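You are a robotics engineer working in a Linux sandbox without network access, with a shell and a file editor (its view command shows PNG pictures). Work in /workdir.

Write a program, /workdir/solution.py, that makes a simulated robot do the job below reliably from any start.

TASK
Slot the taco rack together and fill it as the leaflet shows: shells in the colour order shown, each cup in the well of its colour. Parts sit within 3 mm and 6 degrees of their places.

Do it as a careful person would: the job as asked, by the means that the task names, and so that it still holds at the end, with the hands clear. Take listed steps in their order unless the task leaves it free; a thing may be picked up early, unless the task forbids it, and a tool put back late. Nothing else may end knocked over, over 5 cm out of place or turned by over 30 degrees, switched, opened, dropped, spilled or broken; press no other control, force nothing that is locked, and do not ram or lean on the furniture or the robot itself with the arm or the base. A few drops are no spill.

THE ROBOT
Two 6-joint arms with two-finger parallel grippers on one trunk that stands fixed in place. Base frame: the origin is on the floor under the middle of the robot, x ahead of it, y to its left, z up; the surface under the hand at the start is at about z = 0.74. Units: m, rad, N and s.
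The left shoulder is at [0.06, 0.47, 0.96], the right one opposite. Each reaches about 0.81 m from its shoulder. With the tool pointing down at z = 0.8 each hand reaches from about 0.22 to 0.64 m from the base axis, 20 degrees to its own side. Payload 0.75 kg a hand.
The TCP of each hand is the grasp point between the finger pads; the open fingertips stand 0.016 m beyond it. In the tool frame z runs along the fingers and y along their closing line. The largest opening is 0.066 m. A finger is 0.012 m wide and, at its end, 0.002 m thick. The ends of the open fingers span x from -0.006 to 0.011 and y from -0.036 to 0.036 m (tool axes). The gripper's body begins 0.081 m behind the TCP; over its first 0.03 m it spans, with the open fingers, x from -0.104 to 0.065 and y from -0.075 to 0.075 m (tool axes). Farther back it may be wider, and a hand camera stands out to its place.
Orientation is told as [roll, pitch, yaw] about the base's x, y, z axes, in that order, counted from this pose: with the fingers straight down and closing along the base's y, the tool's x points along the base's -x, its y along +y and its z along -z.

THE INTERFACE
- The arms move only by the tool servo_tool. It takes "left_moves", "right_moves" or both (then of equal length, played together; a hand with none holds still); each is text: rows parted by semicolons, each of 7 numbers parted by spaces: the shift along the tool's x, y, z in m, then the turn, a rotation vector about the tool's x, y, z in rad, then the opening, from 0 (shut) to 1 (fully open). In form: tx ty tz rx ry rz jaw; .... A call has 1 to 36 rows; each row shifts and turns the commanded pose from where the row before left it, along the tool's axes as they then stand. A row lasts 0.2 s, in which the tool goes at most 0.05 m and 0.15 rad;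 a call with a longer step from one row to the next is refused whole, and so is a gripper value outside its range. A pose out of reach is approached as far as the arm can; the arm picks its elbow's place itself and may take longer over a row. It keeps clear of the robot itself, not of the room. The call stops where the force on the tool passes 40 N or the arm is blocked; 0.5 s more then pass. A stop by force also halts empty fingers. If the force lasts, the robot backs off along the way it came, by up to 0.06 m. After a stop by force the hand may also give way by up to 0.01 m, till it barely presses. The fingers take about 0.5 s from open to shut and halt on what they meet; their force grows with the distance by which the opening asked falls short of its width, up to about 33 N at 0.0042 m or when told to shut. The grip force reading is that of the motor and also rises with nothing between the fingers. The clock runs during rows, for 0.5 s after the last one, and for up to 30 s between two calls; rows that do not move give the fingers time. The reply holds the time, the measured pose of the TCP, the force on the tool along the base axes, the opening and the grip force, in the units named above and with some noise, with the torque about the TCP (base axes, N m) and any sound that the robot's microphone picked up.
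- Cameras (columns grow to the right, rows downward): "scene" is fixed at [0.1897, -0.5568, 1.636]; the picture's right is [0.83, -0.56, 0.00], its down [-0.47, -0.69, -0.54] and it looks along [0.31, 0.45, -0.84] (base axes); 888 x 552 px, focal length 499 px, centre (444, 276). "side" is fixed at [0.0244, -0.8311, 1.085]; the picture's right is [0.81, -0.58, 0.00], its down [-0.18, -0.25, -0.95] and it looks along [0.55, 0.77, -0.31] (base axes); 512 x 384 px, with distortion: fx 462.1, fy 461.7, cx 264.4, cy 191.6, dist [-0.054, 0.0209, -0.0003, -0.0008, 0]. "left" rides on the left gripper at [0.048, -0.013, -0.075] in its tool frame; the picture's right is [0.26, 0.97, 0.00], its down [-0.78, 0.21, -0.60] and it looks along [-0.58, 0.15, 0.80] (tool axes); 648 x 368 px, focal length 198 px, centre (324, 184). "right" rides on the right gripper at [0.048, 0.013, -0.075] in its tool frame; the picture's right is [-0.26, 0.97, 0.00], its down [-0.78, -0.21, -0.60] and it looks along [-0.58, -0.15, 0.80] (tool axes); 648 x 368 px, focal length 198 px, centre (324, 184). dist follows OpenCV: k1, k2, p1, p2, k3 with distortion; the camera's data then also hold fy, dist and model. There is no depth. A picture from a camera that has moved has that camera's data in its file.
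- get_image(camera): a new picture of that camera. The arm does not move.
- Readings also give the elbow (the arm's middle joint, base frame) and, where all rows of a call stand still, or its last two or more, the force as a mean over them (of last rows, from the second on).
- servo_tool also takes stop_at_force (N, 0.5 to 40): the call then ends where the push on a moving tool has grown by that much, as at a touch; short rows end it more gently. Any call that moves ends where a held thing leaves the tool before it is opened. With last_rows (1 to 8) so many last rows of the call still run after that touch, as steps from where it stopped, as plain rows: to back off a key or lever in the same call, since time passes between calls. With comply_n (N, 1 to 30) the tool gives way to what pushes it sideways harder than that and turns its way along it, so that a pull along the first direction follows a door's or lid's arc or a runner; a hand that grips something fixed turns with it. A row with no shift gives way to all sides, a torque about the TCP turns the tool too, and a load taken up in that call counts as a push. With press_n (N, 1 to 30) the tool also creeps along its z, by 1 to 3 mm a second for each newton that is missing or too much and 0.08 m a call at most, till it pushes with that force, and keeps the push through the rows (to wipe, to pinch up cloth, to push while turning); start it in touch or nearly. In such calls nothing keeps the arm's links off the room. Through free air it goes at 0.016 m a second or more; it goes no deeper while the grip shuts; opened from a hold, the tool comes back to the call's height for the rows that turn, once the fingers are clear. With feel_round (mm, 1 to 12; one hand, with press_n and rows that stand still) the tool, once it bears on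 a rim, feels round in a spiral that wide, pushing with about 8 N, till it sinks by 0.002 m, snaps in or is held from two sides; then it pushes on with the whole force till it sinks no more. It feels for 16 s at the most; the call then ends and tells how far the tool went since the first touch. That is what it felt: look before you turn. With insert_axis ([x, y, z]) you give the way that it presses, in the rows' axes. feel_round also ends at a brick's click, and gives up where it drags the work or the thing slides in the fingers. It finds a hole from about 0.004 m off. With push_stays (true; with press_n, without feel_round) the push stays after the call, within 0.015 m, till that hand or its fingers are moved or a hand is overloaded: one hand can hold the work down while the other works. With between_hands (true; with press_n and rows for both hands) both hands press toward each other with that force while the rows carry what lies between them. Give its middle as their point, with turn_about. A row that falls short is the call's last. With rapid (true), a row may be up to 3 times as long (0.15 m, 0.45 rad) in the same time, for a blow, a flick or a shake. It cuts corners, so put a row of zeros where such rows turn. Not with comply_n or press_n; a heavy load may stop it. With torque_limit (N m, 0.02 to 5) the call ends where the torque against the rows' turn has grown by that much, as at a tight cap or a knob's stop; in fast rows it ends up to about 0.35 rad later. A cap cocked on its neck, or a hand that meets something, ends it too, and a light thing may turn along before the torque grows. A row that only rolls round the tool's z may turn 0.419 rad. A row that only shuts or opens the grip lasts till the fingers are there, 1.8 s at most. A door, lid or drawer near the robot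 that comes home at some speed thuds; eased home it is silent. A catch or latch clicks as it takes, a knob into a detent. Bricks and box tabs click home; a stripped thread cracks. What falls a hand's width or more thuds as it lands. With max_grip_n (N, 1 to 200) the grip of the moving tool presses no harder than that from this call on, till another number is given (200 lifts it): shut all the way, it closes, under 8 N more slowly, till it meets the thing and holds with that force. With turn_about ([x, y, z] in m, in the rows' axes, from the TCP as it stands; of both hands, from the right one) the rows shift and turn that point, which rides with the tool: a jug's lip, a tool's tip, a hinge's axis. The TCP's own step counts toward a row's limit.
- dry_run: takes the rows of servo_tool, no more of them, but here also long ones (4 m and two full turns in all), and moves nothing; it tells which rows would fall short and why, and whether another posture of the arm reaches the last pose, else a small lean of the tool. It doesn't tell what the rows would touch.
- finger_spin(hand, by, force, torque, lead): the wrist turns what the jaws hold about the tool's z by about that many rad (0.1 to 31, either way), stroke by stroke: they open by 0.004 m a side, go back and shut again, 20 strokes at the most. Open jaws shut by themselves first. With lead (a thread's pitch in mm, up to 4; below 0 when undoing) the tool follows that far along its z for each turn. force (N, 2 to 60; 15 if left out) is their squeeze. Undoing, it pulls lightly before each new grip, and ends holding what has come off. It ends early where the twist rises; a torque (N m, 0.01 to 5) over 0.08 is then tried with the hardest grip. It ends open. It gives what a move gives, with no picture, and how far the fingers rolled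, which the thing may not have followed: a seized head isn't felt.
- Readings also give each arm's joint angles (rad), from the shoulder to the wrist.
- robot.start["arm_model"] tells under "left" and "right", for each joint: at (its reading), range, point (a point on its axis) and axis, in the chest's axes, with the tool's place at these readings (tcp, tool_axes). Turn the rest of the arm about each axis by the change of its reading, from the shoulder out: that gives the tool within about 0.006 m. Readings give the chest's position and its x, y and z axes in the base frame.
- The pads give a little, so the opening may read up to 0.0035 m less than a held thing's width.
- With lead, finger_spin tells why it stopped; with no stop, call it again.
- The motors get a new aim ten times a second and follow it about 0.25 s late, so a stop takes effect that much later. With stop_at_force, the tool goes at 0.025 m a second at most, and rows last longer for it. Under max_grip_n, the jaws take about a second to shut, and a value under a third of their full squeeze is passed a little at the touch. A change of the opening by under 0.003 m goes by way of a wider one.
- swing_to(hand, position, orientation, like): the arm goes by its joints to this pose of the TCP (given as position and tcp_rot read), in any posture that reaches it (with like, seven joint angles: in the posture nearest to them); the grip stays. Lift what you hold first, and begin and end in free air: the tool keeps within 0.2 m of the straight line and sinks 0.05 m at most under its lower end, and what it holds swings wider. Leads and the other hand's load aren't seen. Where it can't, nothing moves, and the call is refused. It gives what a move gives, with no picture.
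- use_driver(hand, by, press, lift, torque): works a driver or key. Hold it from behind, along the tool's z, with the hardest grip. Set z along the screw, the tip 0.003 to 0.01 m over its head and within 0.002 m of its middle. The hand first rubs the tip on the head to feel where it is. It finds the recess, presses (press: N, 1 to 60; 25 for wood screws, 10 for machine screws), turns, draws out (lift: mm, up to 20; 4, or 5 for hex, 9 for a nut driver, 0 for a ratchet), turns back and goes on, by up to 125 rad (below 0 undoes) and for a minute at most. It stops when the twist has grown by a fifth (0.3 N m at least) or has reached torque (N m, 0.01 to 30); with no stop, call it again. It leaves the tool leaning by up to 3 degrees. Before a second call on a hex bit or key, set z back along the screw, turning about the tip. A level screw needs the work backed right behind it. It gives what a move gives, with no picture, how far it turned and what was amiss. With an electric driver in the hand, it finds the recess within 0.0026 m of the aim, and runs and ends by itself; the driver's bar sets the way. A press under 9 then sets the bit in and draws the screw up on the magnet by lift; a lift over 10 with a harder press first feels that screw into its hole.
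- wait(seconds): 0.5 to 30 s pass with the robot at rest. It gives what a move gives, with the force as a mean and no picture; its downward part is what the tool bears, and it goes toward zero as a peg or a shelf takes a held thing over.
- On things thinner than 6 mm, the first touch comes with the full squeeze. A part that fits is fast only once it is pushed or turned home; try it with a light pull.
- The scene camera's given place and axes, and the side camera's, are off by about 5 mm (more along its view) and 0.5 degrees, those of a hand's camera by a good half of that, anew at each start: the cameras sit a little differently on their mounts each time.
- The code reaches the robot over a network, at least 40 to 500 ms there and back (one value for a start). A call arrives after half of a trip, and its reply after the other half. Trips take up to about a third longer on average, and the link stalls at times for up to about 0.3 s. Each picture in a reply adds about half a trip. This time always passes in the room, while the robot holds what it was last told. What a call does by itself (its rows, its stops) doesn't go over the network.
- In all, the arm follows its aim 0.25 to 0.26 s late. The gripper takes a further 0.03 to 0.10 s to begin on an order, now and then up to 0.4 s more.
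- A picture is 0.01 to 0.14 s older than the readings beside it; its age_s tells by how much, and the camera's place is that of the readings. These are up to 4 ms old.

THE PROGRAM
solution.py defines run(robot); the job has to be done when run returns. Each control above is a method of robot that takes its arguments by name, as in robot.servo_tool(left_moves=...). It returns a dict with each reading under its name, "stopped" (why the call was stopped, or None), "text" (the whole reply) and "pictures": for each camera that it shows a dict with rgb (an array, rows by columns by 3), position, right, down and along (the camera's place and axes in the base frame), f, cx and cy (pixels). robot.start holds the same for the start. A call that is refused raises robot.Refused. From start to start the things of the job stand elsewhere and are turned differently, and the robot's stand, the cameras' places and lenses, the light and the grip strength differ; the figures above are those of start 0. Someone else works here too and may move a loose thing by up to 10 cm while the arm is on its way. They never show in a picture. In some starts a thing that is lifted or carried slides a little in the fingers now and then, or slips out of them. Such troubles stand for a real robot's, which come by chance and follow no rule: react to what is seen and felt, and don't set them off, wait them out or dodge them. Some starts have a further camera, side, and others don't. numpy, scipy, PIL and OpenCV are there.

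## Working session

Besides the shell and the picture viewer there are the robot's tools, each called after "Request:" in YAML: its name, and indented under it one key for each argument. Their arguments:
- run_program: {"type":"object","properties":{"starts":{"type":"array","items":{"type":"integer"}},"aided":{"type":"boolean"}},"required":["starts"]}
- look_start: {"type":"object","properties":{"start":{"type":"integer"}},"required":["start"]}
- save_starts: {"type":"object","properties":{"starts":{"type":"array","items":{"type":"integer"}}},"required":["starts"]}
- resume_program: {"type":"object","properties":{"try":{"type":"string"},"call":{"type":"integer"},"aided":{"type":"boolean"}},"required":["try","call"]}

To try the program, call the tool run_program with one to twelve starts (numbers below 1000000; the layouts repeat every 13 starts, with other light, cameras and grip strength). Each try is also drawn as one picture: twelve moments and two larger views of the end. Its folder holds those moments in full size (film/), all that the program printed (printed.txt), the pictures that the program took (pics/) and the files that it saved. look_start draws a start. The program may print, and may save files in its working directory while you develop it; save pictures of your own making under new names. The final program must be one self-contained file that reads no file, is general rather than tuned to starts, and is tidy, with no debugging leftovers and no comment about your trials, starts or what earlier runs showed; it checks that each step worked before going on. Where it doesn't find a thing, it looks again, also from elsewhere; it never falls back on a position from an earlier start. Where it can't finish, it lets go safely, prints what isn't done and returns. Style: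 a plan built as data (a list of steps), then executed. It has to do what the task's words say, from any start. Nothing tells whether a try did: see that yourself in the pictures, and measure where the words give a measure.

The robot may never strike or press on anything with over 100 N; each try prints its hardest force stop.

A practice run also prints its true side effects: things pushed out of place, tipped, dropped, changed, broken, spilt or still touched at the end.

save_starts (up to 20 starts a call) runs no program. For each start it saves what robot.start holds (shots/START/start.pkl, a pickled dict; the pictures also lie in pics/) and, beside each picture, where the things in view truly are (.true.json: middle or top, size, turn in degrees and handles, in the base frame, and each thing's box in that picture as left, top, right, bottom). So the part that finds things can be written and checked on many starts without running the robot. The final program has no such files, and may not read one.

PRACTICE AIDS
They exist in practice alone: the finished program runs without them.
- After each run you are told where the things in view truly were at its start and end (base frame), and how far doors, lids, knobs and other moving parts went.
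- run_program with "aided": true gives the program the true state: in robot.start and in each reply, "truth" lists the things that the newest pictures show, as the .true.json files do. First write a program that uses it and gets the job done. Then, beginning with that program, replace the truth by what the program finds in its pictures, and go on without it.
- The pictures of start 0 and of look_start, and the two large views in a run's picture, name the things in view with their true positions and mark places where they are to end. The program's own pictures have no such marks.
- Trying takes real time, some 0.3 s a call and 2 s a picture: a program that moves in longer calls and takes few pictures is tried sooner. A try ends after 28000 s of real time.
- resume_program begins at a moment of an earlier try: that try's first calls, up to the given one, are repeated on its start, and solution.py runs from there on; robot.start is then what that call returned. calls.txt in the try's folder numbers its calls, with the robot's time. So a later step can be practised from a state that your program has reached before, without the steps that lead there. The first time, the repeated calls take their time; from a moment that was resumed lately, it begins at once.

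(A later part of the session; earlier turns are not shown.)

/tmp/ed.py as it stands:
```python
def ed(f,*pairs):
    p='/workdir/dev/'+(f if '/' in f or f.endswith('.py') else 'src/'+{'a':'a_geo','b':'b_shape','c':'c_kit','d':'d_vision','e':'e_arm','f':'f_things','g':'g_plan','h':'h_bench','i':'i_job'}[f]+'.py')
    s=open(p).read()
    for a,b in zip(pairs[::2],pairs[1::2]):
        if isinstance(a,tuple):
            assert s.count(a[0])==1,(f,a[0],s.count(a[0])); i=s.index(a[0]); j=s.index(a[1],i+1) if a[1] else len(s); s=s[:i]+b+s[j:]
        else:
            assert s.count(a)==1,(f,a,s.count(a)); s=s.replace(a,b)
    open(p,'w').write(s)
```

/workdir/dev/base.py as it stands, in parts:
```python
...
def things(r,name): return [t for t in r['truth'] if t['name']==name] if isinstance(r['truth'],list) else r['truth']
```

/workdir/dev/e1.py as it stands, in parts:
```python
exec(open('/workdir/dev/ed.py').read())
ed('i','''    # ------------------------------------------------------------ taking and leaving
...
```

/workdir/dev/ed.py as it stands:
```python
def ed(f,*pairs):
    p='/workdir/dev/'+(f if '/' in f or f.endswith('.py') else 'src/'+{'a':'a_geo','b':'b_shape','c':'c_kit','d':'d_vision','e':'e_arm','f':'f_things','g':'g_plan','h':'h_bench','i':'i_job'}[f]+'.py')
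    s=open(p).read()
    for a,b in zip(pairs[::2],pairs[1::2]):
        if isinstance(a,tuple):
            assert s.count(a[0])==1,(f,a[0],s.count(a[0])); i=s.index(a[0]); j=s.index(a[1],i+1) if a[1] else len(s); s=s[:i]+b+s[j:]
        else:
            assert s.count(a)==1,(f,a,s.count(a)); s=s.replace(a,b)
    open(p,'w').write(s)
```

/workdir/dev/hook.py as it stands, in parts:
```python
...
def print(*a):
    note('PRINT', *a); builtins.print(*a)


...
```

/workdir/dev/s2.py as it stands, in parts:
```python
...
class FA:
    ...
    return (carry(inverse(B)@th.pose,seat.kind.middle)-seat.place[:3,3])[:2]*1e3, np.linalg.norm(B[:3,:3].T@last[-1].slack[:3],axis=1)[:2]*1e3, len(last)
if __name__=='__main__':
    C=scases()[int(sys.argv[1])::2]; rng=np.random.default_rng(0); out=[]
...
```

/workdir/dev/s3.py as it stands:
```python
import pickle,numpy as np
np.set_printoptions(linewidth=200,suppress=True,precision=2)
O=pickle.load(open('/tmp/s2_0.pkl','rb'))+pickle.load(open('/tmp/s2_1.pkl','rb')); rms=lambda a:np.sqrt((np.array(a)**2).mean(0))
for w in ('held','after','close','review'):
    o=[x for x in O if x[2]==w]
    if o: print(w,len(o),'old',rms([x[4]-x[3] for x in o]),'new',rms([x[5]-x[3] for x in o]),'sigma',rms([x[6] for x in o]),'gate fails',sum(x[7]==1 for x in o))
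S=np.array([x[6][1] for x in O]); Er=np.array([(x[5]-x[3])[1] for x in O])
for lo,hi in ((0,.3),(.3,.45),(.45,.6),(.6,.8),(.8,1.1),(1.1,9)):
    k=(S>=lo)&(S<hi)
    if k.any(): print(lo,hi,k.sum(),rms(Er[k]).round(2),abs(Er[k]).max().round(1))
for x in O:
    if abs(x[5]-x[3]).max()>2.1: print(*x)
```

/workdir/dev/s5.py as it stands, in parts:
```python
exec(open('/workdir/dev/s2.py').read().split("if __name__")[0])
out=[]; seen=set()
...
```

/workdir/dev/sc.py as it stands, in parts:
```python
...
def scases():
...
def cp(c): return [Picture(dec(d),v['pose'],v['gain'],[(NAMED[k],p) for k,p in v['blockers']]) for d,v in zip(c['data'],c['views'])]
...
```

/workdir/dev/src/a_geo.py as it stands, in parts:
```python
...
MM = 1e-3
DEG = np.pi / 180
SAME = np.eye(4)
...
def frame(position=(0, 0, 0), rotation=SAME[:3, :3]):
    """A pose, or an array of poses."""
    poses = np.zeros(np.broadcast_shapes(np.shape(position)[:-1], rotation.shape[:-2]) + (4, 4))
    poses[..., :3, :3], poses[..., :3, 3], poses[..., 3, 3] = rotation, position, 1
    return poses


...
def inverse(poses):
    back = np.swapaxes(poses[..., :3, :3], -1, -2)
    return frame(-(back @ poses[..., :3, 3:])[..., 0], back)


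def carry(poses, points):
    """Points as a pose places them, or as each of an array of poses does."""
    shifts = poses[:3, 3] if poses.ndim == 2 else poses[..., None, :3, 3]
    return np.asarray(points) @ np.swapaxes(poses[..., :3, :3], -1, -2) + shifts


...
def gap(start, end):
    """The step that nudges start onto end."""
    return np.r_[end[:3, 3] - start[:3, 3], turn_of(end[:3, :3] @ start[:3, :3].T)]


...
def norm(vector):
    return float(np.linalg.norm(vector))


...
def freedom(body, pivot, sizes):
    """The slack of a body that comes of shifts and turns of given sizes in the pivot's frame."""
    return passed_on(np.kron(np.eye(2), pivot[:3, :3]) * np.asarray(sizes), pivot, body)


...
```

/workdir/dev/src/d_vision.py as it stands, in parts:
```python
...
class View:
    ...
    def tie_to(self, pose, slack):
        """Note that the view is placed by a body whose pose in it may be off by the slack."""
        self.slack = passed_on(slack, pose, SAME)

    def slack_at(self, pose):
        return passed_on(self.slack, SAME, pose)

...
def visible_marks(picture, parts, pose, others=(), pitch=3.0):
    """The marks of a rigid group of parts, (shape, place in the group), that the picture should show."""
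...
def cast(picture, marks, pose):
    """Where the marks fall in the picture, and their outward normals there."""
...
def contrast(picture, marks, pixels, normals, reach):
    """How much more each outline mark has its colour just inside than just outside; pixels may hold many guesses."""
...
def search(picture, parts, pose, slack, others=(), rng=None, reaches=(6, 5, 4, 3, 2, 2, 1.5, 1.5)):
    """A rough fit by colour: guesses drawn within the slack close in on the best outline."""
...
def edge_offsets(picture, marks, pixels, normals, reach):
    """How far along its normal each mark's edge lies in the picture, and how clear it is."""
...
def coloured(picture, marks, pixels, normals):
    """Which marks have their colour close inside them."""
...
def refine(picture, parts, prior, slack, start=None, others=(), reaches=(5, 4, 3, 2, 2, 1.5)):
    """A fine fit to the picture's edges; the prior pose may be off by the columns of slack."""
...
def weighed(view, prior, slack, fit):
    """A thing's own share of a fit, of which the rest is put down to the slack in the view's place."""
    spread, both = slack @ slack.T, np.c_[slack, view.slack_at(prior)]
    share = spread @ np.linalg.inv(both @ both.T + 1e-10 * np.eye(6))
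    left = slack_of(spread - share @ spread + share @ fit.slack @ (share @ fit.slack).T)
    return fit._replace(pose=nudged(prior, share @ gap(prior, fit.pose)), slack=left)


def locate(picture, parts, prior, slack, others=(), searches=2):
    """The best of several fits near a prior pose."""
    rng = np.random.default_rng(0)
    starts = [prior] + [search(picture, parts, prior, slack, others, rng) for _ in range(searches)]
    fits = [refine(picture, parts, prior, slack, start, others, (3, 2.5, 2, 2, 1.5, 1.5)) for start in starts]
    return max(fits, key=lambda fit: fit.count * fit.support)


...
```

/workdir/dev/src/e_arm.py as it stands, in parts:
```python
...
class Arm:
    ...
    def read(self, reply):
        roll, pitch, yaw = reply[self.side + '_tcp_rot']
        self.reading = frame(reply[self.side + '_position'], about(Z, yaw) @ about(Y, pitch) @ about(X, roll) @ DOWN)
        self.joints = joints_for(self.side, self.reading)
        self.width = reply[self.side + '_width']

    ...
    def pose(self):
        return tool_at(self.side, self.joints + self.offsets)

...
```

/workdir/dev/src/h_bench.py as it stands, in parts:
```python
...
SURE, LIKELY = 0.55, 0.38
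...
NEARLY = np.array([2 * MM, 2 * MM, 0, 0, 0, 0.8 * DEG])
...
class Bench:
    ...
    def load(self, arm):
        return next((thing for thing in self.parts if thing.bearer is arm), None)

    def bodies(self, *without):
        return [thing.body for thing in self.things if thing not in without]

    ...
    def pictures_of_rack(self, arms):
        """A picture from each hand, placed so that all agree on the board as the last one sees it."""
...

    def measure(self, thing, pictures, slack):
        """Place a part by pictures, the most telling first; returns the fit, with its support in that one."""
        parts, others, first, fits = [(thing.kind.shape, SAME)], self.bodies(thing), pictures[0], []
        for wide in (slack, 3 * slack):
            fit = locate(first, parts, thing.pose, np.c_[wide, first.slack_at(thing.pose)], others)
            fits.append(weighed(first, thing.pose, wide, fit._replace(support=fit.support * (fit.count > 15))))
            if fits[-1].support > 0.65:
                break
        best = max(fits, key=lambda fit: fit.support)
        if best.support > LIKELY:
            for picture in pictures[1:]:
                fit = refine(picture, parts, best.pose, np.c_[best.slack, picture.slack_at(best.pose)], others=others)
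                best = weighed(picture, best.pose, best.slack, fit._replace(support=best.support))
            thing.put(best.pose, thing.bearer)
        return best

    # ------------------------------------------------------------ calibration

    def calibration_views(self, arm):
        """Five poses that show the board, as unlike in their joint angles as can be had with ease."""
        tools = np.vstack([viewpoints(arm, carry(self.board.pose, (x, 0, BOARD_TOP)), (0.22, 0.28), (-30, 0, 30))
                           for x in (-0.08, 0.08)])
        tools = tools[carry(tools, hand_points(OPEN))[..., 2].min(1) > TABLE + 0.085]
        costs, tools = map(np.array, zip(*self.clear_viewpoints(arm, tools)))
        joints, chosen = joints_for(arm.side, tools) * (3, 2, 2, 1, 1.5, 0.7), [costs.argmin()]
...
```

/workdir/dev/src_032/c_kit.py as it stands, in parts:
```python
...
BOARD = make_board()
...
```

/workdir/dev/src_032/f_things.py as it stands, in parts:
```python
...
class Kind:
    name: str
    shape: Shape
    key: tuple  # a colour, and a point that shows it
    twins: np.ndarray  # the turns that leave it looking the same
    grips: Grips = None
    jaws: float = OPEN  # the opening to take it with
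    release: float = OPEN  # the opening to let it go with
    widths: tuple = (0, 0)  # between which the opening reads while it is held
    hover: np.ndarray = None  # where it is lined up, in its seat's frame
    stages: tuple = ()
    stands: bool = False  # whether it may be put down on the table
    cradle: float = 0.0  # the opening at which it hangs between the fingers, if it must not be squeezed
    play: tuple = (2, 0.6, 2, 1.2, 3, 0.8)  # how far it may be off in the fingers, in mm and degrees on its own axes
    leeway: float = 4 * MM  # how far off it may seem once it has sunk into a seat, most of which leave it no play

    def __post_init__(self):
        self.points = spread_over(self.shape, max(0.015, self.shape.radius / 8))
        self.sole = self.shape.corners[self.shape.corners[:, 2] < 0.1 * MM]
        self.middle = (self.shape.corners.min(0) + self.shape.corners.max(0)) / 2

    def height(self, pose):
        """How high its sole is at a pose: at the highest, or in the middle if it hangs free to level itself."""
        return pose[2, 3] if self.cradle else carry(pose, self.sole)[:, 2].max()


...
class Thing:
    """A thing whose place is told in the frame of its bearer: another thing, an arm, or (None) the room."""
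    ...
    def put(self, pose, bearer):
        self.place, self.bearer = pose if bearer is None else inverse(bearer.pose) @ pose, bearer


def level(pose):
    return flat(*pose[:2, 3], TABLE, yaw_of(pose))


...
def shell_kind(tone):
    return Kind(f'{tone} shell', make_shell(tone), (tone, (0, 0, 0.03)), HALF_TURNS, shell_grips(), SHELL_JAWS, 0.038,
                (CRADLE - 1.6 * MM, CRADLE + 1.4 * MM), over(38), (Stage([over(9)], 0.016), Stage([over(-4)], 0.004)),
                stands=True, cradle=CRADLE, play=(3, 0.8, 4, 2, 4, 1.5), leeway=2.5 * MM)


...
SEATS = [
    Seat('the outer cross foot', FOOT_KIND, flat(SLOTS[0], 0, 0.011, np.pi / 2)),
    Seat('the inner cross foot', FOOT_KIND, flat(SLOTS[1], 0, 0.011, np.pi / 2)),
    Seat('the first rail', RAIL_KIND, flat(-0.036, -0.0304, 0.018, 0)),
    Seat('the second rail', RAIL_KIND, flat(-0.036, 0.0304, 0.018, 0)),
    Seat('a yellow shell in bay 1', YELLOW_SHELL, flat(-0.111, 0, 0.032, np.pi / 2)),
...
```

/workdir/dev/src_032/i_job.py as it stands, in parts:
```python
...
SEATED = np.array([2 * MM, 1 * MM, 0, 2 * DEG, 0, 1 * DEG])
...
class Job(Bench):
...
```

```bash
cd /workdir/dev; export OMP_NUM_THREADS=1 OPENBLAS_NUM_THREADS=1; python - <<'E'
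import pickle,numpy as np
np.set_printoptions(linewidth=200,suppress=True,precision=2)
O=pickle.load(open('/tmp/s5_0.pkl','rb'))+pickle.load(open('/tmp/s5_1.pkl','rb'))
for o in O:
    if (o['run'][-3:],o['call']) in [('149',433),('149',434),('130',493),('130',494),('154',412),('139',487),('139',486),('155',415),('155',416),('130',709),('130',708),('154',652),('154',651)] or abs(o['err'][0])>1.9e-3:
        print(o['run'],o['call'],o['kind'][:1],'cam',(o['cam']*100).round(),'err toward cam',(o['err'][0]*np.sign(o['cam'][0])*1e3).round(1),'sig',(o['sig'][0]*1e3).round(2),'board',o['nb'],o['sb']*1e3)
E
python - <<'E'
import json,glob
for f in sorted(glob.glob('/workdir/shots/0/pics/*.true.json'))[:1]:
    d=json.load(open(f)); d=d if isinstance(d,list) else d.get('things',d)
    for t in d:
        if t['name'] in('taco shell','taco board'): print(t)
E
```

```text
025_start130 708 y cam [-16. -18.  14.] err toward cam 0.1 sig 0.89 board 76 [0.48 0.6  0.6 ]
025_start130 709 y cam [ 15. -24.  14.] err toward cam -1.4 sig 0.79 board 54 [0.67 0.37 1.22]
025_start130 708 p cam [-16. -13.  14.] err toward cam 0.6 sig 0.65 board 76 [0.46 0.6  0.52]
025_start130 709 p cam [ 14. -19.  14.] err toward cam -1.3 sig 0.74 board 54 [0.61 0.37 1.06]
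031_start154 651 y cam [16.  7. 16.] err toward cam 0.8 sig 1.01 board 56 [0.74 0.72 0.48]
031_start154 652 y cam [  6. -17.  17.] err toward cam -0.1 sig 0.5 board 73 [0.34 0.48 0.96]
031_start154 651 p cam [16. 12. 16.] err toward cam 0.3 sig 0.81 board 52 [0.55 0.74 0.5 ]
031_start154 652 p cam [  7. -12.  17.] err toward cam 0.1 sig 0.45 board 73 [0.38 0.48 0.92]
032_start143 618 p cam [  9. -25.  13.] err toward cam 1.9 sig 0.7 board 64 [0.54 0.62 1.15]
032_start149 433 y cam [-22.  -1.  14.] err toward cam -0.2 sig 1.27 board 97 [0.54 0.75 0.42]
032_start149 434 y cam [ 6. -1. 16.] err toward cam -0.6 sig 0.72 board 228 [0.17 0.26 0.29]
032_start155 415 p cam [-25.  -0.  20.] err toward cam 0.9 sig 0.82 board 88 [0.7  0.57 0.79]
032_start155 416 p cam [ 5. -1. 18.] err toward cam 0.5 sig 0.56 board 227 [0.21 0.31 0.41]
032_start155 436 p cam [17. -1. 14.] err toward cam 2.0 sig 0.91 board 91 [0.52 0.58 0.53]
025_start130 493 y cam [-14. -16.  14.] err toward cam -0.7 sig 0.73 board 111 [0.69 0.26 0.57]
025_start130 494 y cam [-4. -2. 18.] err toward cam 0.9 sig 0.57 board 218 [0.18 0.34 0.46]
025_start130 708 y cam [-16.  -8.  14.] err toward cam 0.7 sig 0.82 board 76 [0.52 0.61 0.52]
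025_start130 709 y cam [ 15. -14.  14.] err toward cam -0.9 sig 0.66 board 54 [0.63 0.37 0.97]
025_start130 708 p cam [-17.  -3.  14.] err toward cam 1.2 sig 0.89 board 76 [0.64 0.59 0.59]
025_start130 709 p cam [14. -9. 14.] err toward cam 1.0 sig 0.63 board 54 [0.72 0.38 0.96]
025_start139 486 p cam [-18. -13.  14.] err toward cam 0.9 sig 1.01 board 142 [0.94 0.51 0.45]
025_start139 487 p cam [-5. -1. 17.] err toward cam 0.2 sig 0.57 board 235 [0.25 0.29 0.37]
031_start154 412 y cam [ 4. -1. 13.] err toward cam -0.2 sig 0.56 board 87 [0.34 0.65 0.75]
031_start154 651 y cam [16. -3. 16.] err toward cam 0.5 sig 1.35 board 56 [1.23 0.72 0.8 ]
031_start154 652 y cam [  6. -27.  17.] err toward cam 1.5 sig 0.65 board 73 [0.49 0.48 1.21]
031_start154 651 p cam [16.  2. 16.] err toward cam 0.7 sig 1.18 board 56 [0.97 0.72 0.6 ]
031_start154 652 p cam [  6. -22.  17.] err toward cam -0.5 sig 0.55 board 73 [0.39 0.48 1.07]
032_start143 547 p cam [-22.  14.  16.] err toward cam 2.2 sig 0.91 board 83 [0.79 0.99 0.8 ]
032_start143 617 y cam [-17.  -7.  14.] err toward cam 2.0 sig 0.68 board 59 [0.57 0.88 0.69]
{'name': 'taco board', 'centre': [0.577, -0.037, 0.749], 'size': [0.34, 0.146, 0.018], 'yaw': -100.0, 'tilt': 0, 'foot_top_z': [0.74, 0.758], 'box': [118, 114, 312, 225]}
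{'name': 'taco shell', 'centre': [0.74, -0.412, 0.771], 'size': [0.036, 0.136, 0.061], 'yaw': 66.0, 'tilt': 0, 'foot_top_z': [0.74, 0.801], 'box': [37, 208, 60, 231]}
{'name': 'taco shell', 'centre': [0.711, -0.298, 0.771], 'size': [0.036, 0.136, 0.061], 'yaw': -123.0, 'tilt': 0, 'foot_top_z': [0.74, 0.801], 'box': [71, 207, 111, 230]}
{'name': 'taco shell', 'centre': [0.464, -0.314, 0.771], 'size': [0.036, 0.136, 0.061], 'yaw': 74.0, 'tilt': 0, 'foot_top_z': [0.74, 0.801], 'box': [0, 32, 49, 127]}
{'name': 'taco shell', 'centre': [0.547, -0.44, 0.771], 'size': [0.036, 0.136, 0.061], 'yaw': 125.0, 'tilt': 0, 'foot_top_z': [0.74, 0.801]}
```

```bash
cd /workdir/dev; export OMP_NUM_THREADS=1 OPENBLAS_NUM_THREADS=1; cat > s7.py <<'E'
"""single-picture fits started off the truth, with different remedies"""
exec(open('/workdir/dev/s2.py').read().split("if __name__")[0])
def misfit(p,parts,pose,oth):
    m=visible_marks(p,parts,pose,oth,pitch=1.5)
    px,n=cast(p,m,pose); o,w=edge_offsets(p,m,px,n,2); g=np.median(o[m.outline&(w>.3)]) if (m.outline&(w>.3)).any() else 0
    a=np.exp(-.5*((o-g)/.7)**2)*np.minimum(w/.5,1)*coloured(p,m,px,n)
    return a[m.outline].mean(), contrast(p,m,px,n,2)[m.outline].mean(), contrast(p,m,px,n,1.2)[m.outline].mean()
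out=[]; rng=np.random.default_rng(1)
for c in scases()[int(sys.argv[1])::4]:
    seat=next(s for s in SEATS if s.name==c['seat']); parts=[(seat.kind.shape,SAME)]
    for p,v in zip(cp(c),c['views']):
        B=[(KINDS[n].shape,q) for n,q in v['things']]; b=B[0][1]
        fb=locate(p,[(BOARD,SAME)],b,freedom(b,b,[1.5*MM]*3+[.4*DEG]*3),B[1:],searches=0)
        if fb.support<.6 or fb.count<25: continue
        tr=fb.pose@frame(np.r_[c['true']*1e-3,0])@seat.place; oth=[x for i,x in enumerate(B) if i!=v['thing']]
        p.tie_to(fb.pose,fb.slack); d=rng.choice([-3,3]); pr=tr@frame(X*d*MM); sl=freedom(pr,pr,SEATED*(1.5,1,1,1,1,1)); both=np.c_[sl,p.slack_at(tr)]
        starts={'prior':pr,'true':tr,'s1':search(p,parts,pr,both,oth,rng),'s2':search(p,parts,pr,both,oth,rng)}
        for k in(-4.5,-2.2,2.2,4.5): starts[k]=pr@frame(X*k*MM)
        R={}
        for k,s in starts.items():
            f=refine(p,parts,pr,both,s,oth,(3,2.5,2,2,1.5,1.5))
            if f.count<15: break
            R[k]=(gap(SAME,inverse(tr)@weighed(p,pr,sl,f).pose)[0]*1e3*np.sign(d),f.count,f.support,*misfit(p,parts,f.pose,oth))
        else:
            f=refine(p,parts,pr,both,None,oth,(8,6,5,4,3,2,2,1.5)); R['wide']=(gap(SAME,inverse(tr)@weighed(p,pr,sl,f).pose)[0]*1e3*np.sign(d),f.count,f.support,*misfit(p,parts,f.pose,oth))
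            out.append((c['run'],v['call'],norm(carry(inverse(tr),p.pose[:3,3])),R))
pickle.dump(out,open('/tmp/s7_%s.pkl'%sys.argv[1],'wb'))
E
time (python s7.py 0 & python s7.py 1; wait); cat > s8.py <<'E'
import pickle,numpy as np
O=pickle.load(open('/tmp/s7_0.pkl','rb'))+pickle.load(open('/tmp/s7_1.pkl','rb'))
def rep(n,f):
    s=''
    for lo,hi in((0,.21),(.21,9)):
        e=np.array([f(o[3])[0] for o in O if lo<=o[2]<hi]); s+=' | n %d mean %.2f rms %.2f >2: %d'%(len(e),e.mean(),np.sqrt((e**2).mean()),(abs(e)>2).sum())
    print('%-22s'%n,s)
for k in('prior','true','s1','wide'): rep(k,lambda R:R[k])
keys={'cs':lambda r:r[1]*r[2],'sup':lambda r:r[2],'soft':lambda r:r[3],'con2':lambda r:r[4],'con1':lambda r:r[5],'soft+con':lambda r:r[3]+r[4]}
for sn,S in(('old',['prior','s1','s2']),('slide',['prior',-4.5,-2.2,2.2,4.5]),('slide2',['prior',-4.5,4.5])):
    for kn,k in keys.items(): rep(sn+' '+kn,lambda R:max((R[s] for s in S),key=k))
E
python s8.py
```

```text
prior                   | n 86 mean 1.16 rms 1.37 >2: 11 | n 155 mean 0.79 rms 1.40 >2: 22
true                    | n 86 mean 0.68 rms 1.03 >2: 3 | n 155 mean 0.54 rms 1.22 >2: 17
s1                      | n 86 mean 0.63 rms 1.12 >2: 7 | n 155 mean 0.59 rms 1.31 >2: 19
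wide                    | n 86 mean 0.51 rms 1.00 >2: 2 | n 155 mean 0.53 rms 1.24 >2: 17
old cs                  | n 86 mean 0.73 rms 1.17 >2: 8 | n 155 mean 0.57 rms 1.29 >2: 18
old sup                 | n 86 mean 0.72 rms 1.16 >2: 8 | n 155 mean 0.57 rms 1.30 >2: 18
old soft                | n 86 mean 0.71 rms 1.17 >2: 7 | n 155 mean 0.59 rms 1.32 >2: 20
old con2                | n 86 mean 0.72 rms 1.13 >2: 6 | n 155 mean 0.59 rms 1.30 >2: 19
old con1                | n 86 mean 0.70 rms 1.13 >2: 5 | n 155 mean 0.58 rms 1.30 >2: 19
old soft+con            | n 86 mean 0.69 rms 1.16 >2: 7 | n 155 mean 0.57 rms 1.28 >2: 19
slide cs                | n 86 mean 0.77 rms 1.27 >2: 8 | n 155 mean 0.57 rms 1.28 >2: 16
slide sup               | n 86 mean 0.72 rms 1.20 >2: 6 | n 155 mean 0.58 rms 1.29 >2: 16
slide soft              | n 86 mean 0.76 rms 1.28 >2: 10 | n 155 mean 0.62 rms 1.33 >2: 18
slide con2              | n 86 mean 0.79 rms 1.14 >2: 5 | n 155 mean 0.63 rms 1.31 >2: 21
slide con1              | n 86 mean 0.86 rms 1.27 >2: 8 | n 155 mean 0.67 rms 1.35 >2: 24
slide soft+con          | n 86 mean 0.73 rms 1.20 >2: 7 | n 155 mean 0.61 rms 1.29 >2: 17
slide2 cs               | n 86 mean 0.76 rms 1.27 >2: 10 | n 155 mean 0.59 rms 1.30 >2: 17
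slide2 sup              | n 86 mean 0.71 rms 1.19 >2: 7 | n 155 mean 0.60 rms 1.31 >2: 17
slide2 soft             | n 86 mean 0.74 rms 1.25 >2: 8 | n 155 mean 0.63 rms 1.33 >2: 19
slide2 con2             | n 86 mean 0.80 rms 1.16 >2: 5 | n 155 mean 0.63 rms 1.31 >2: 21
slide2 con1             | n 86 mean 0.86 rms 1.27 >2: 8 | n 155 mean 0.67 rms 1.35 >2: 24
slide2 soft+con         | n 86 mean 0.71 rms 1.17 >2: 6 | n 155 mean 0.60 rms 1.28 >2: 18
real	1m32.105s
user	2m58.531s
sys	0m0.770s
```

```bash
cd /workdir/dev; export OMP_NUM_THREADS=1 OPENBLAS_NUM_THREADS=1; python - <<'E'
exec(open('/workdir/dev/ed.py').read())
ed('h',('    def measure(','    # ------------------------------------------------------------ calibration'),'''    def measure(self, thing, pictures, slack):
        """Place a part by pictures; returns the fit, with its support in the first, which is to be the most telling."""
        parts, others, pose, finds = [(thing.kind.shape, SAME)], self.bodies(thing), thing.pose, []
        for wide in (slack, 3 * slack):
            fit = locate(pictures[0], parts, pose, np.c_[wide, pictures[0].slack_at(pose)], others)
            finds.append(fit._replace(support=fit.support * (fit.count > 15), slack=wide))
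            if finds[-1].support > 0.65:
                break
        found = fit = max(finds, key=lambda fit: fit.support)
        if found.support > LIKELY:
            for picture in pictures:
                both = np.c_[fit.slack, picture.slack_at(pose)]
                fit = weighed(picture, pose, fit.slack, refine(picture, parts, pose, both, fit.pose, others, thing.kind.reaches))
                pose = fit.pose
            thing.put(pose, thing.bearer)
        return fit._replace(support=found.support)

''')
ed('f',"    leeway: float = 4 * MM  # how far off it may seem once it has sunk into a seat, most of which leave it no play\n",
"""    leeway: float = 4 * MM  # how far off it may seem once it has sunk into a seat, most of which leave it no play
    reaches: tuple = (3, 2, 2, 1.5)  # within how many pixels its edges are sought, round by round
""","leeway=2.5 * MM)","leeway=2.5 * MM,\n                reaches=(8, 6, 5, 4, 3, 2, 2, 1.5))")
E
time (python s2.py 0 & python s2.py 1; wait); python s3.py
```

```text
held 114 old [1.15 1.39] new [0.84 1.08] sigma [0.54 0.55] gate fails 3
after 64 old [0.79 1.14] new [0.79 1.12] sigma [0.59 0.6 ] gate fails 1
close 9 old [0.51 1.82] new [0.41 1.44] sigma [0.48 0.83] gate fails 0
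review 58 old [1.09 1.08] new [1.18 1.22] sigma [0.7  0.61] gate fails 2
0.3 0.45 66 0.81 3.0
0.45 0.6 117 1.05 2.3
0.6 0.8 48 1.5 4.3
0.8 1.1 12 1.62 3.0
1.1 9 2 1.57 2.0
025_start130 431 held [ 0.01 -2.38] [-1.06 -0.09] [-0.72 -0.12] [0.62 0.65] 2
025_start130 488 held [-0.51 -2.1 ] [-0.75 -0.11] [-1.01  0.6 ] [0.62 0.67] 2
032_start143 618 review [-1.45 -2.89] [-3.17 -0.85] [-3.82 -1.2 ] [0.71 0.57] 2
032_start147 352 held [ 0.08 -3.65] [-6.58 -3.58] [-2.39 -3.7 ] [0.7  0.39] 2
032_start149 434 after [-1.05 -2.77] [0.32 0.27] [-0.6   1.57] [0.5  0.72] 2
032_start153 700 review [-0.02 -0.06] [ 0.62 -0.7 ] [2.58 0.13] [0.7  0.54] 2
032_start156 396 held [-0.66 -0.65] [2.45 1.69] [1.49 1.21] [0.82 0.73] 2
032_start156 685 review [-0.3   1.51] [ 1.7  -0.17] [ 1.9  -0.37] [0.6  0.45] 2
025_start130 334 held [ 1.23 -0.51] [1.71 1.33] [1.63 1.8 ] [0.6 0.5] 2
025_start130 372 held [ 0.15 -4.61] [-1.44 -2.48] [-0.5 -2.5] [0.62 0.59] 2
025_start130 494 after [-0.51 -2.1 ] [-1.06 -0.52] [-0.93  0.23] [0.63 0.55] 2
025_start130 709 review [ 0.34 -1.54] [-1.66 -3.68] [ 0.76 -4.56] [0.58 0.44] 2
031_start145 540 held [-2.15  8.64] [-2.07  4.5 ] [-1.88  4.41] [0.53 0.72] 1
031_start145 791 review [-0.96 -2.21] [ 0.48 -2.82] [ 1.31 -1.67] [0.53 0.56] 2
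031_start154 436 after [-0.42  1.37] [ 0.13 -0.35] [-1.61 -0.82] [0.56 0.49] 2
031_start154 652 review [-1.36  0.89] [-0.54  2.01] [-0.31  4.21] [0.62 0.69] 2
032_start143 444 held [ 0.52 -2.54] [ 2.78 -0.93] [ 3.02 -1.52] [0.61 0.55] 2
032_start150 456 held [0.56 0.31] [ 1.23 -0.43] [ 0.44 -2.01] [0.56 0.5 ] 2
032_start156 411 held [-1.49 -1.8 ] [2.83 1.19] [2.09 0.88] [0.84 0.75] 2
032_start156 685 review [-2.72 -2.19] [ 0.1  -1.74] [-1.21  0.84] [2.05 0.99] 1
032_start156 685 review [0.34 0.91] [0.74 1.7 ] [2.88 1.42] [0.7  0.58] 2
real	3m33.928s
user	6m59.156s
sys	0m2.108s
```

```bash
cd /workdir/dev; export OMP_NUM_THREADS=1 OPENBLAS_NUM_THREADS=1; cat > s9.py <<'E'
exec(open('/workdir/dev/s2.py').read().split("if __name__")[0])
want=[a.split(':') for a in sys.argv[1:]]
for c in scases():
    if [c['run'],str(c['call'])] not in want: continue
    want.remove([c['run'],str(c['call'])]); print(c['run'],c['call'],c['seat'],'true',c['true'],'est',c['est'])
    seat=next(s for s in SEATS if s.name==c['seat']); parts=[(seat.kind.shape,SAME)]
    for p,v in zip(cp(c),c['views']):
        B=[(KINDS[n].shape,q) for n,q in v['things']]; b=B[0][1]; oth=[x for i,x in enumerate(B) if i!=v['thing']]
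        for nm,sl in (('iso',freedom(b,b,[1.5*MM]*3+[.4*DEG]*3)),('std',np.c_[freedom(b,b,NEARLY),freedom(b,p.pose,[1.05*MM]*3+[.375*DEG]*3)])):
          for lv in (b,level(b)):
            fb=locate(p,[(BOARD,SAME)],lv,sl,B[1:]); p.tie_to(fb.pose,fb.slack); res=[]
            for s0 in (c['true'],c['est']):
                tr=fb.pose@frame(np.r_[s0*1e-3,0])@seat.place; s=freedom(tr,tr,SEATED)
                f=refine(p,parts,tr,np.c_[s,p.slack_at(tr)],None,oth,seat.kind.reaches); w=weighed(p,tr,s,f)
                res.append('%s sup %.2f'%((carry(inverse(fb.pose)@w.pose,seat.kind.middle)-seat.place[:3,3])[:2]*1e3,f.support))
            g=gap(SAME,inverse(b)@fb.pose); print('  ',v['call'],nm,'board %.2f %d'%(fb.support,fb.count),g[:3]*1e3,g[3:]/DEG,*res)
E
python s9.py 032_start149:434 025_start130:494 031_start154:652
```

```text
025_start130 494 a yellow shell in bay 3 true [-0.51 -2.1 ] est [-1.06 -0.52]
   493 iso board 0.93 111 [ 0.08 -0.18  0.26] [-0.08  0.   -0.02] [-0.14 -1.39] sup 0.82 [-0.69 -0.7 ] sup 0.88
   493 iso board 0.97 116 [ 0.14 -0.66  0.56] [-0.03 -0.12 -0.19] [ 0.09 -1.03] sup 0.80 [-0.35 -0.38] sup 0.89
   493 std board 0.96 113 [ 0.11 -0.19  0.24] [-0.01  0.02 -0.04] [-0.19 -1.3 ] sup 0.80 [-0.73 -0.66] sup 0.88
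   493 std board 0.97 114 [ 0.1  -1.22  0.94] [-0.14 -0.34 -0.45] [ 0.33 -0.82] sup 0.84 [-0.04 -0.16] sup 0.87
   494 iso board 0.89 218 [ 0.69  0.1  -1.14] [ 0.15 -0.07  0.08] [-0.61 -3.17] sup 0.56 [-1.32 -1.57] sup 0.62
   494 iso board 0.85 207 [-0.   -0.03 -0.5 ] [ 0.12 -0.2   0.03] [-0.4  -1.73] sup 0.65 [-1.18 -0.26] sup 0.82
   494 std board 0.87 214 [ 0.43  0.05 -0.58] [0.02 0.   0.04] [-0.49 -3.22] sup 0.51 [-0.96 -1.68] sup 0.63
   494 std board 0.83 199 [-0.57 -0.13  0.28] [-0.   -0.21 -0.04] [-0.03 -1.89] sup 0.64 [-0.87 -0.28] sup 0.72
031_start154 652 a yellow shell in bay 1 true [-1.36  0.89] est [-0.54  2.01]
   651 iso board 0.95 56 [ 0.02  0.12 -0.06] [ 0.03  0.01 -0.06] [-0.95  1.45] sup 0.77 [-0.7   1.94] sup 0.69
   651 iso board 0.95 56 [ 0.32 -0.23  0.17] [-0.06  0.21  0.01] [-1.13  1.78] sup 0.73 [-0.88  2.41] sup 0.72
   651 std board 0.97 57 [-0.03  0.22 -0.17] [ 0.06 -0.   -0.12] [-0.94  1.17] sup 0.76 [-0.65  1.74] sup 0.69
   651 std board 0.97 57 [0.38 0.09 0.11] [ 0.1   0.27 -0.09] [-1.24  1.47] sup 0.73 [-0.98  2.2 ] sup 0.73
   652 iso board 0.94 73 [-0.24 -0.05 -0.38] [ 0.01 -0.13 -0.01] [-1.53  3.41] sup 0.63 [-0.84  3.53] sup 0.64
   652 iso board 0.87 69 [-0.32 -0.04  0.64] [-0.03  0.22 -0.01] [-1.34  3.69] sup 0.61 [-0.7   3.82] sup 0.64
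   652 std board 0.94 72 [-0.25 -0.07 -0.46] [ 0.01 -0.12 -0.03] [-1.53  3.34] sup 0.69 [-0.85  3.53] sup 0.65
   652 std board 0.89 70 [-0.32 -0.03  0.57] [-0.03  0.2  -0.02] [-1.38  3.69] sup 0.64 [-0.79  3.83] sup 0.60
032_start149 434 a yellow shell in bay 3 true [-1.05 -2.77] est [0.32 0.27]
   433 iso board 0.94 98 [-0.02 -0.2   0.1 ] [-0.04 -0.04 -0.04] [-1.01 -2.73] sup 0.93 [-0.26  1.4 ] sup 0.55
   433 iso board 0.93 98 [ 0.07 -0.24  0.16] [-0.12 -0.04 -0.  ] [-0.82 -2.41] sup 0.41 [-0.25  1.55] sup 0.55
   433 std board 0.93 98 [-0.03 -0.24  0.1 ] [ 0.   -0.04 -0.07] [-0.17 -1.32] sup 0.82 [-0.21  1.41] sup 0.49
   433 std board 0.94 98 [ 0.16 -0.26  0.19] [-0.17 -0.04  0.02] [-1.16 -1.92] sup 0.86 [-0.17  1.34] sup 0.65
   434 iso board 0.98 228 [ 0.   -0.   -0.04] [-0.   -0.01 -0.  ] [-1.99 -3.31] sup 0.81 [-0.85 -0.08] sup 0.55
   434 iso board 0.99 228 [ 0.03 -0.01 -0.01] [-0.05  0.02 -0.01] [-2.03 -3.27] sup 0.82 [-0.89 -0.1 ] sup 0.54
   434 std board 0.98 228 [-0.   -0.   -0.04] [ 0.   -0.01 -0.  ] [-1.99 -3.3 ] sup 0.81 [-0.85 -0.08] sup 0.52
   434 std board 0.99 228 [ 0.04 -0.01  0.  ] [-0.04  0.02 -0.01] [-2.04 -3.28] sup 0.81 [-0.91 -0.08] sup 0.54
```

```bash
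cd /workdir/dev; export OMP_NUM_THREADS=1 OPENBLAS_NUM_THREADS=1; cat > s10.py <<'E'
"""cache anchored pictures; try measuring variants"""
exec(open('/workdir/dev/s2.py').read().split("if __name__")[0])
NARROW,WIDE=(3,2.5,2,2,1.5,1.5),(8,6,5,4,3,2,2,1.5)
def chain(pics,parts,pose,slack,start,oth,reaches):
    sup=[]
    for p in pics:
        f=weighed(p,pose,slack,refine(p,parts,pose,np.c_[slack,p.slack_at(pose)],start,oth,reaches)); pose=start=f.pose; slack=f.slack; sup.append(f.support)
    return f._replace(support=np.mean(sup))
def each(pics,parts,pose,slack,oth,mode,rng):
    for p in pics:
        both=np.c_[slack,p.slack_at(pose)]; fits=[refine(p,parts,pose,both,None,oth,WIDE)]
        if 's' in mode: fits+=[refine(p,parts,pose,both,search(p,parts,pose,both,oth,rng),oth,NARROW) for _ in range(2)]
        if 'x' in mode: fits+=[refine(p,parts,pose,both,pose@frame(X*k*MM),oth,(5,4,3,2,2,1.5)) for k in(-3,3)]
        f=weighed(p,pose,slack,max(fits,key=lambda f:f.count*f.support)); pose,slack=f.pose,f.slack
    return f
if __name__=='__main__':
  out=[]; rng=np.random.default_rng(0)
  for c in [c for c in scases() if c['when'] in('held','after')][int(sys.argv[1])::2]:
    v=c['views'][-1]; job=Job.__new__(Job); job.things=[Thing(KINDS[n],p) for n,p in v['things']]; job.board=job.things[0]
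    for t in job.things[1:]: t.put(t.pose,job.board)
    th=job.things[v['thing']]; job.other=lambda a: types.SimpleNamespace(bodies=[]); seat=next(s for s in SEATS if s.name==c['seat'])
    pics=job.pictures_of_rack([FA(p,None) for p in cp(c)]); B=job.board.pose; oth=job.bodies(th); parts=[(seat.kind.shape,SAME)]
    pr=B@frame(np.r_[c['true']*1e-3+rng.normal(0,1,2)*(.8e-3,2e-3),0])@seat.place; sl=freedom(pr,pr,SEATED)
    R={'prior':pr,'wide':chain(pics,parts,pr,sl,pr,oth,WIDE).pose,'narrow':chain(pics,parts,pr,sl,pr,oth,NARROW).pose,
       'chains':max((chain(pics,parts,pr,sl,pr@frame(X*k*MM),oth,WIDE[2:]) for k in(-3,0,3)),key=lambda f:f.support).pose,
       'own':each(pics[-1:],parts,pr,sl,oth,'sx',rng).pose,'rev':each(pics[::-1],parts,pr,sl,oth,'sx',rng).pose}
    for m in('s','x','sx'): R[m]=each(pics,parts,pr,sl,oth,m,rng).pose
    out.append((c['run'],c['call'],c['when'],{k:(carry(inverse(B)@p,seat.kind.middle)-seat.place[:3,3])[:2]*1e3-c['true'] for k,p in R.items()}))
  pickle.dump(out,open('/tmp/s10_%s.pkl'%sys.argv[1],'wb'))
E
time (python s10.py 0 & python s10.py 1; wait); cat > s11.py <<'E'
import pickle,numpy as np
np.set_printoptions(linewidth=200,suppress=True,precision=2)
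O=pickle.load(open('/tmp/s10_0.pkl','rb'))+pickle.load(open('/tmp/s10_1.pkl','rb'))
for k in O[0][3]:
    s=''
    for w in('held','after'):
        e=np.array([o[3][k] for o in O if o[2]==w]); s+=' | %s rms %s >2: %s'%(w,np.sqrt((e**2).mean(0)),(abs(e)>2).sum(0))
    print('%-8s'%k,s)
E
python s11.py
```

```text
prior     | held rms [0.77 2.12] >2: [ 2 43] | after rms [0.8  2.12] >2: [ 2 25]
wide      | held rms [0.68 1.1 ] >2: [ 1 10] | after rms [0.64 0.96] >2: [0 3]
narrow    | held rms [0.66 1.22] >2: [ 1 11] | after rms [0.64 1.05] >2: [0 6]
chains    | held rms [0.67 1.11] >2: [1 9] | after rms [0.69 0.99] >2: [0 3]
own       | held rms [0.59 1.17] >2: [ 1 15] | after rms [0.78 1.18] >2: [1 5]
rev       | held rms [0.54 1.07] >2: [ 0 10] | after rms [0.74 1.03] >2: [1 3]
s         | held rms [0.68 1.13] >2: [ 1 10] | after rms [0.67 0.94] >2: [0 2]
x         | held rms [0.67 1.11] >2: [1 9] | after rms [0.66 0.98] >2: [0 3]
sx        | held rms [0.67 1.15] >2: [ 1 11] | after rms [0.67 0.91] >2: [0 2]
real	6m2.933s
user	11m49.691s
sys	0m1.070s
```

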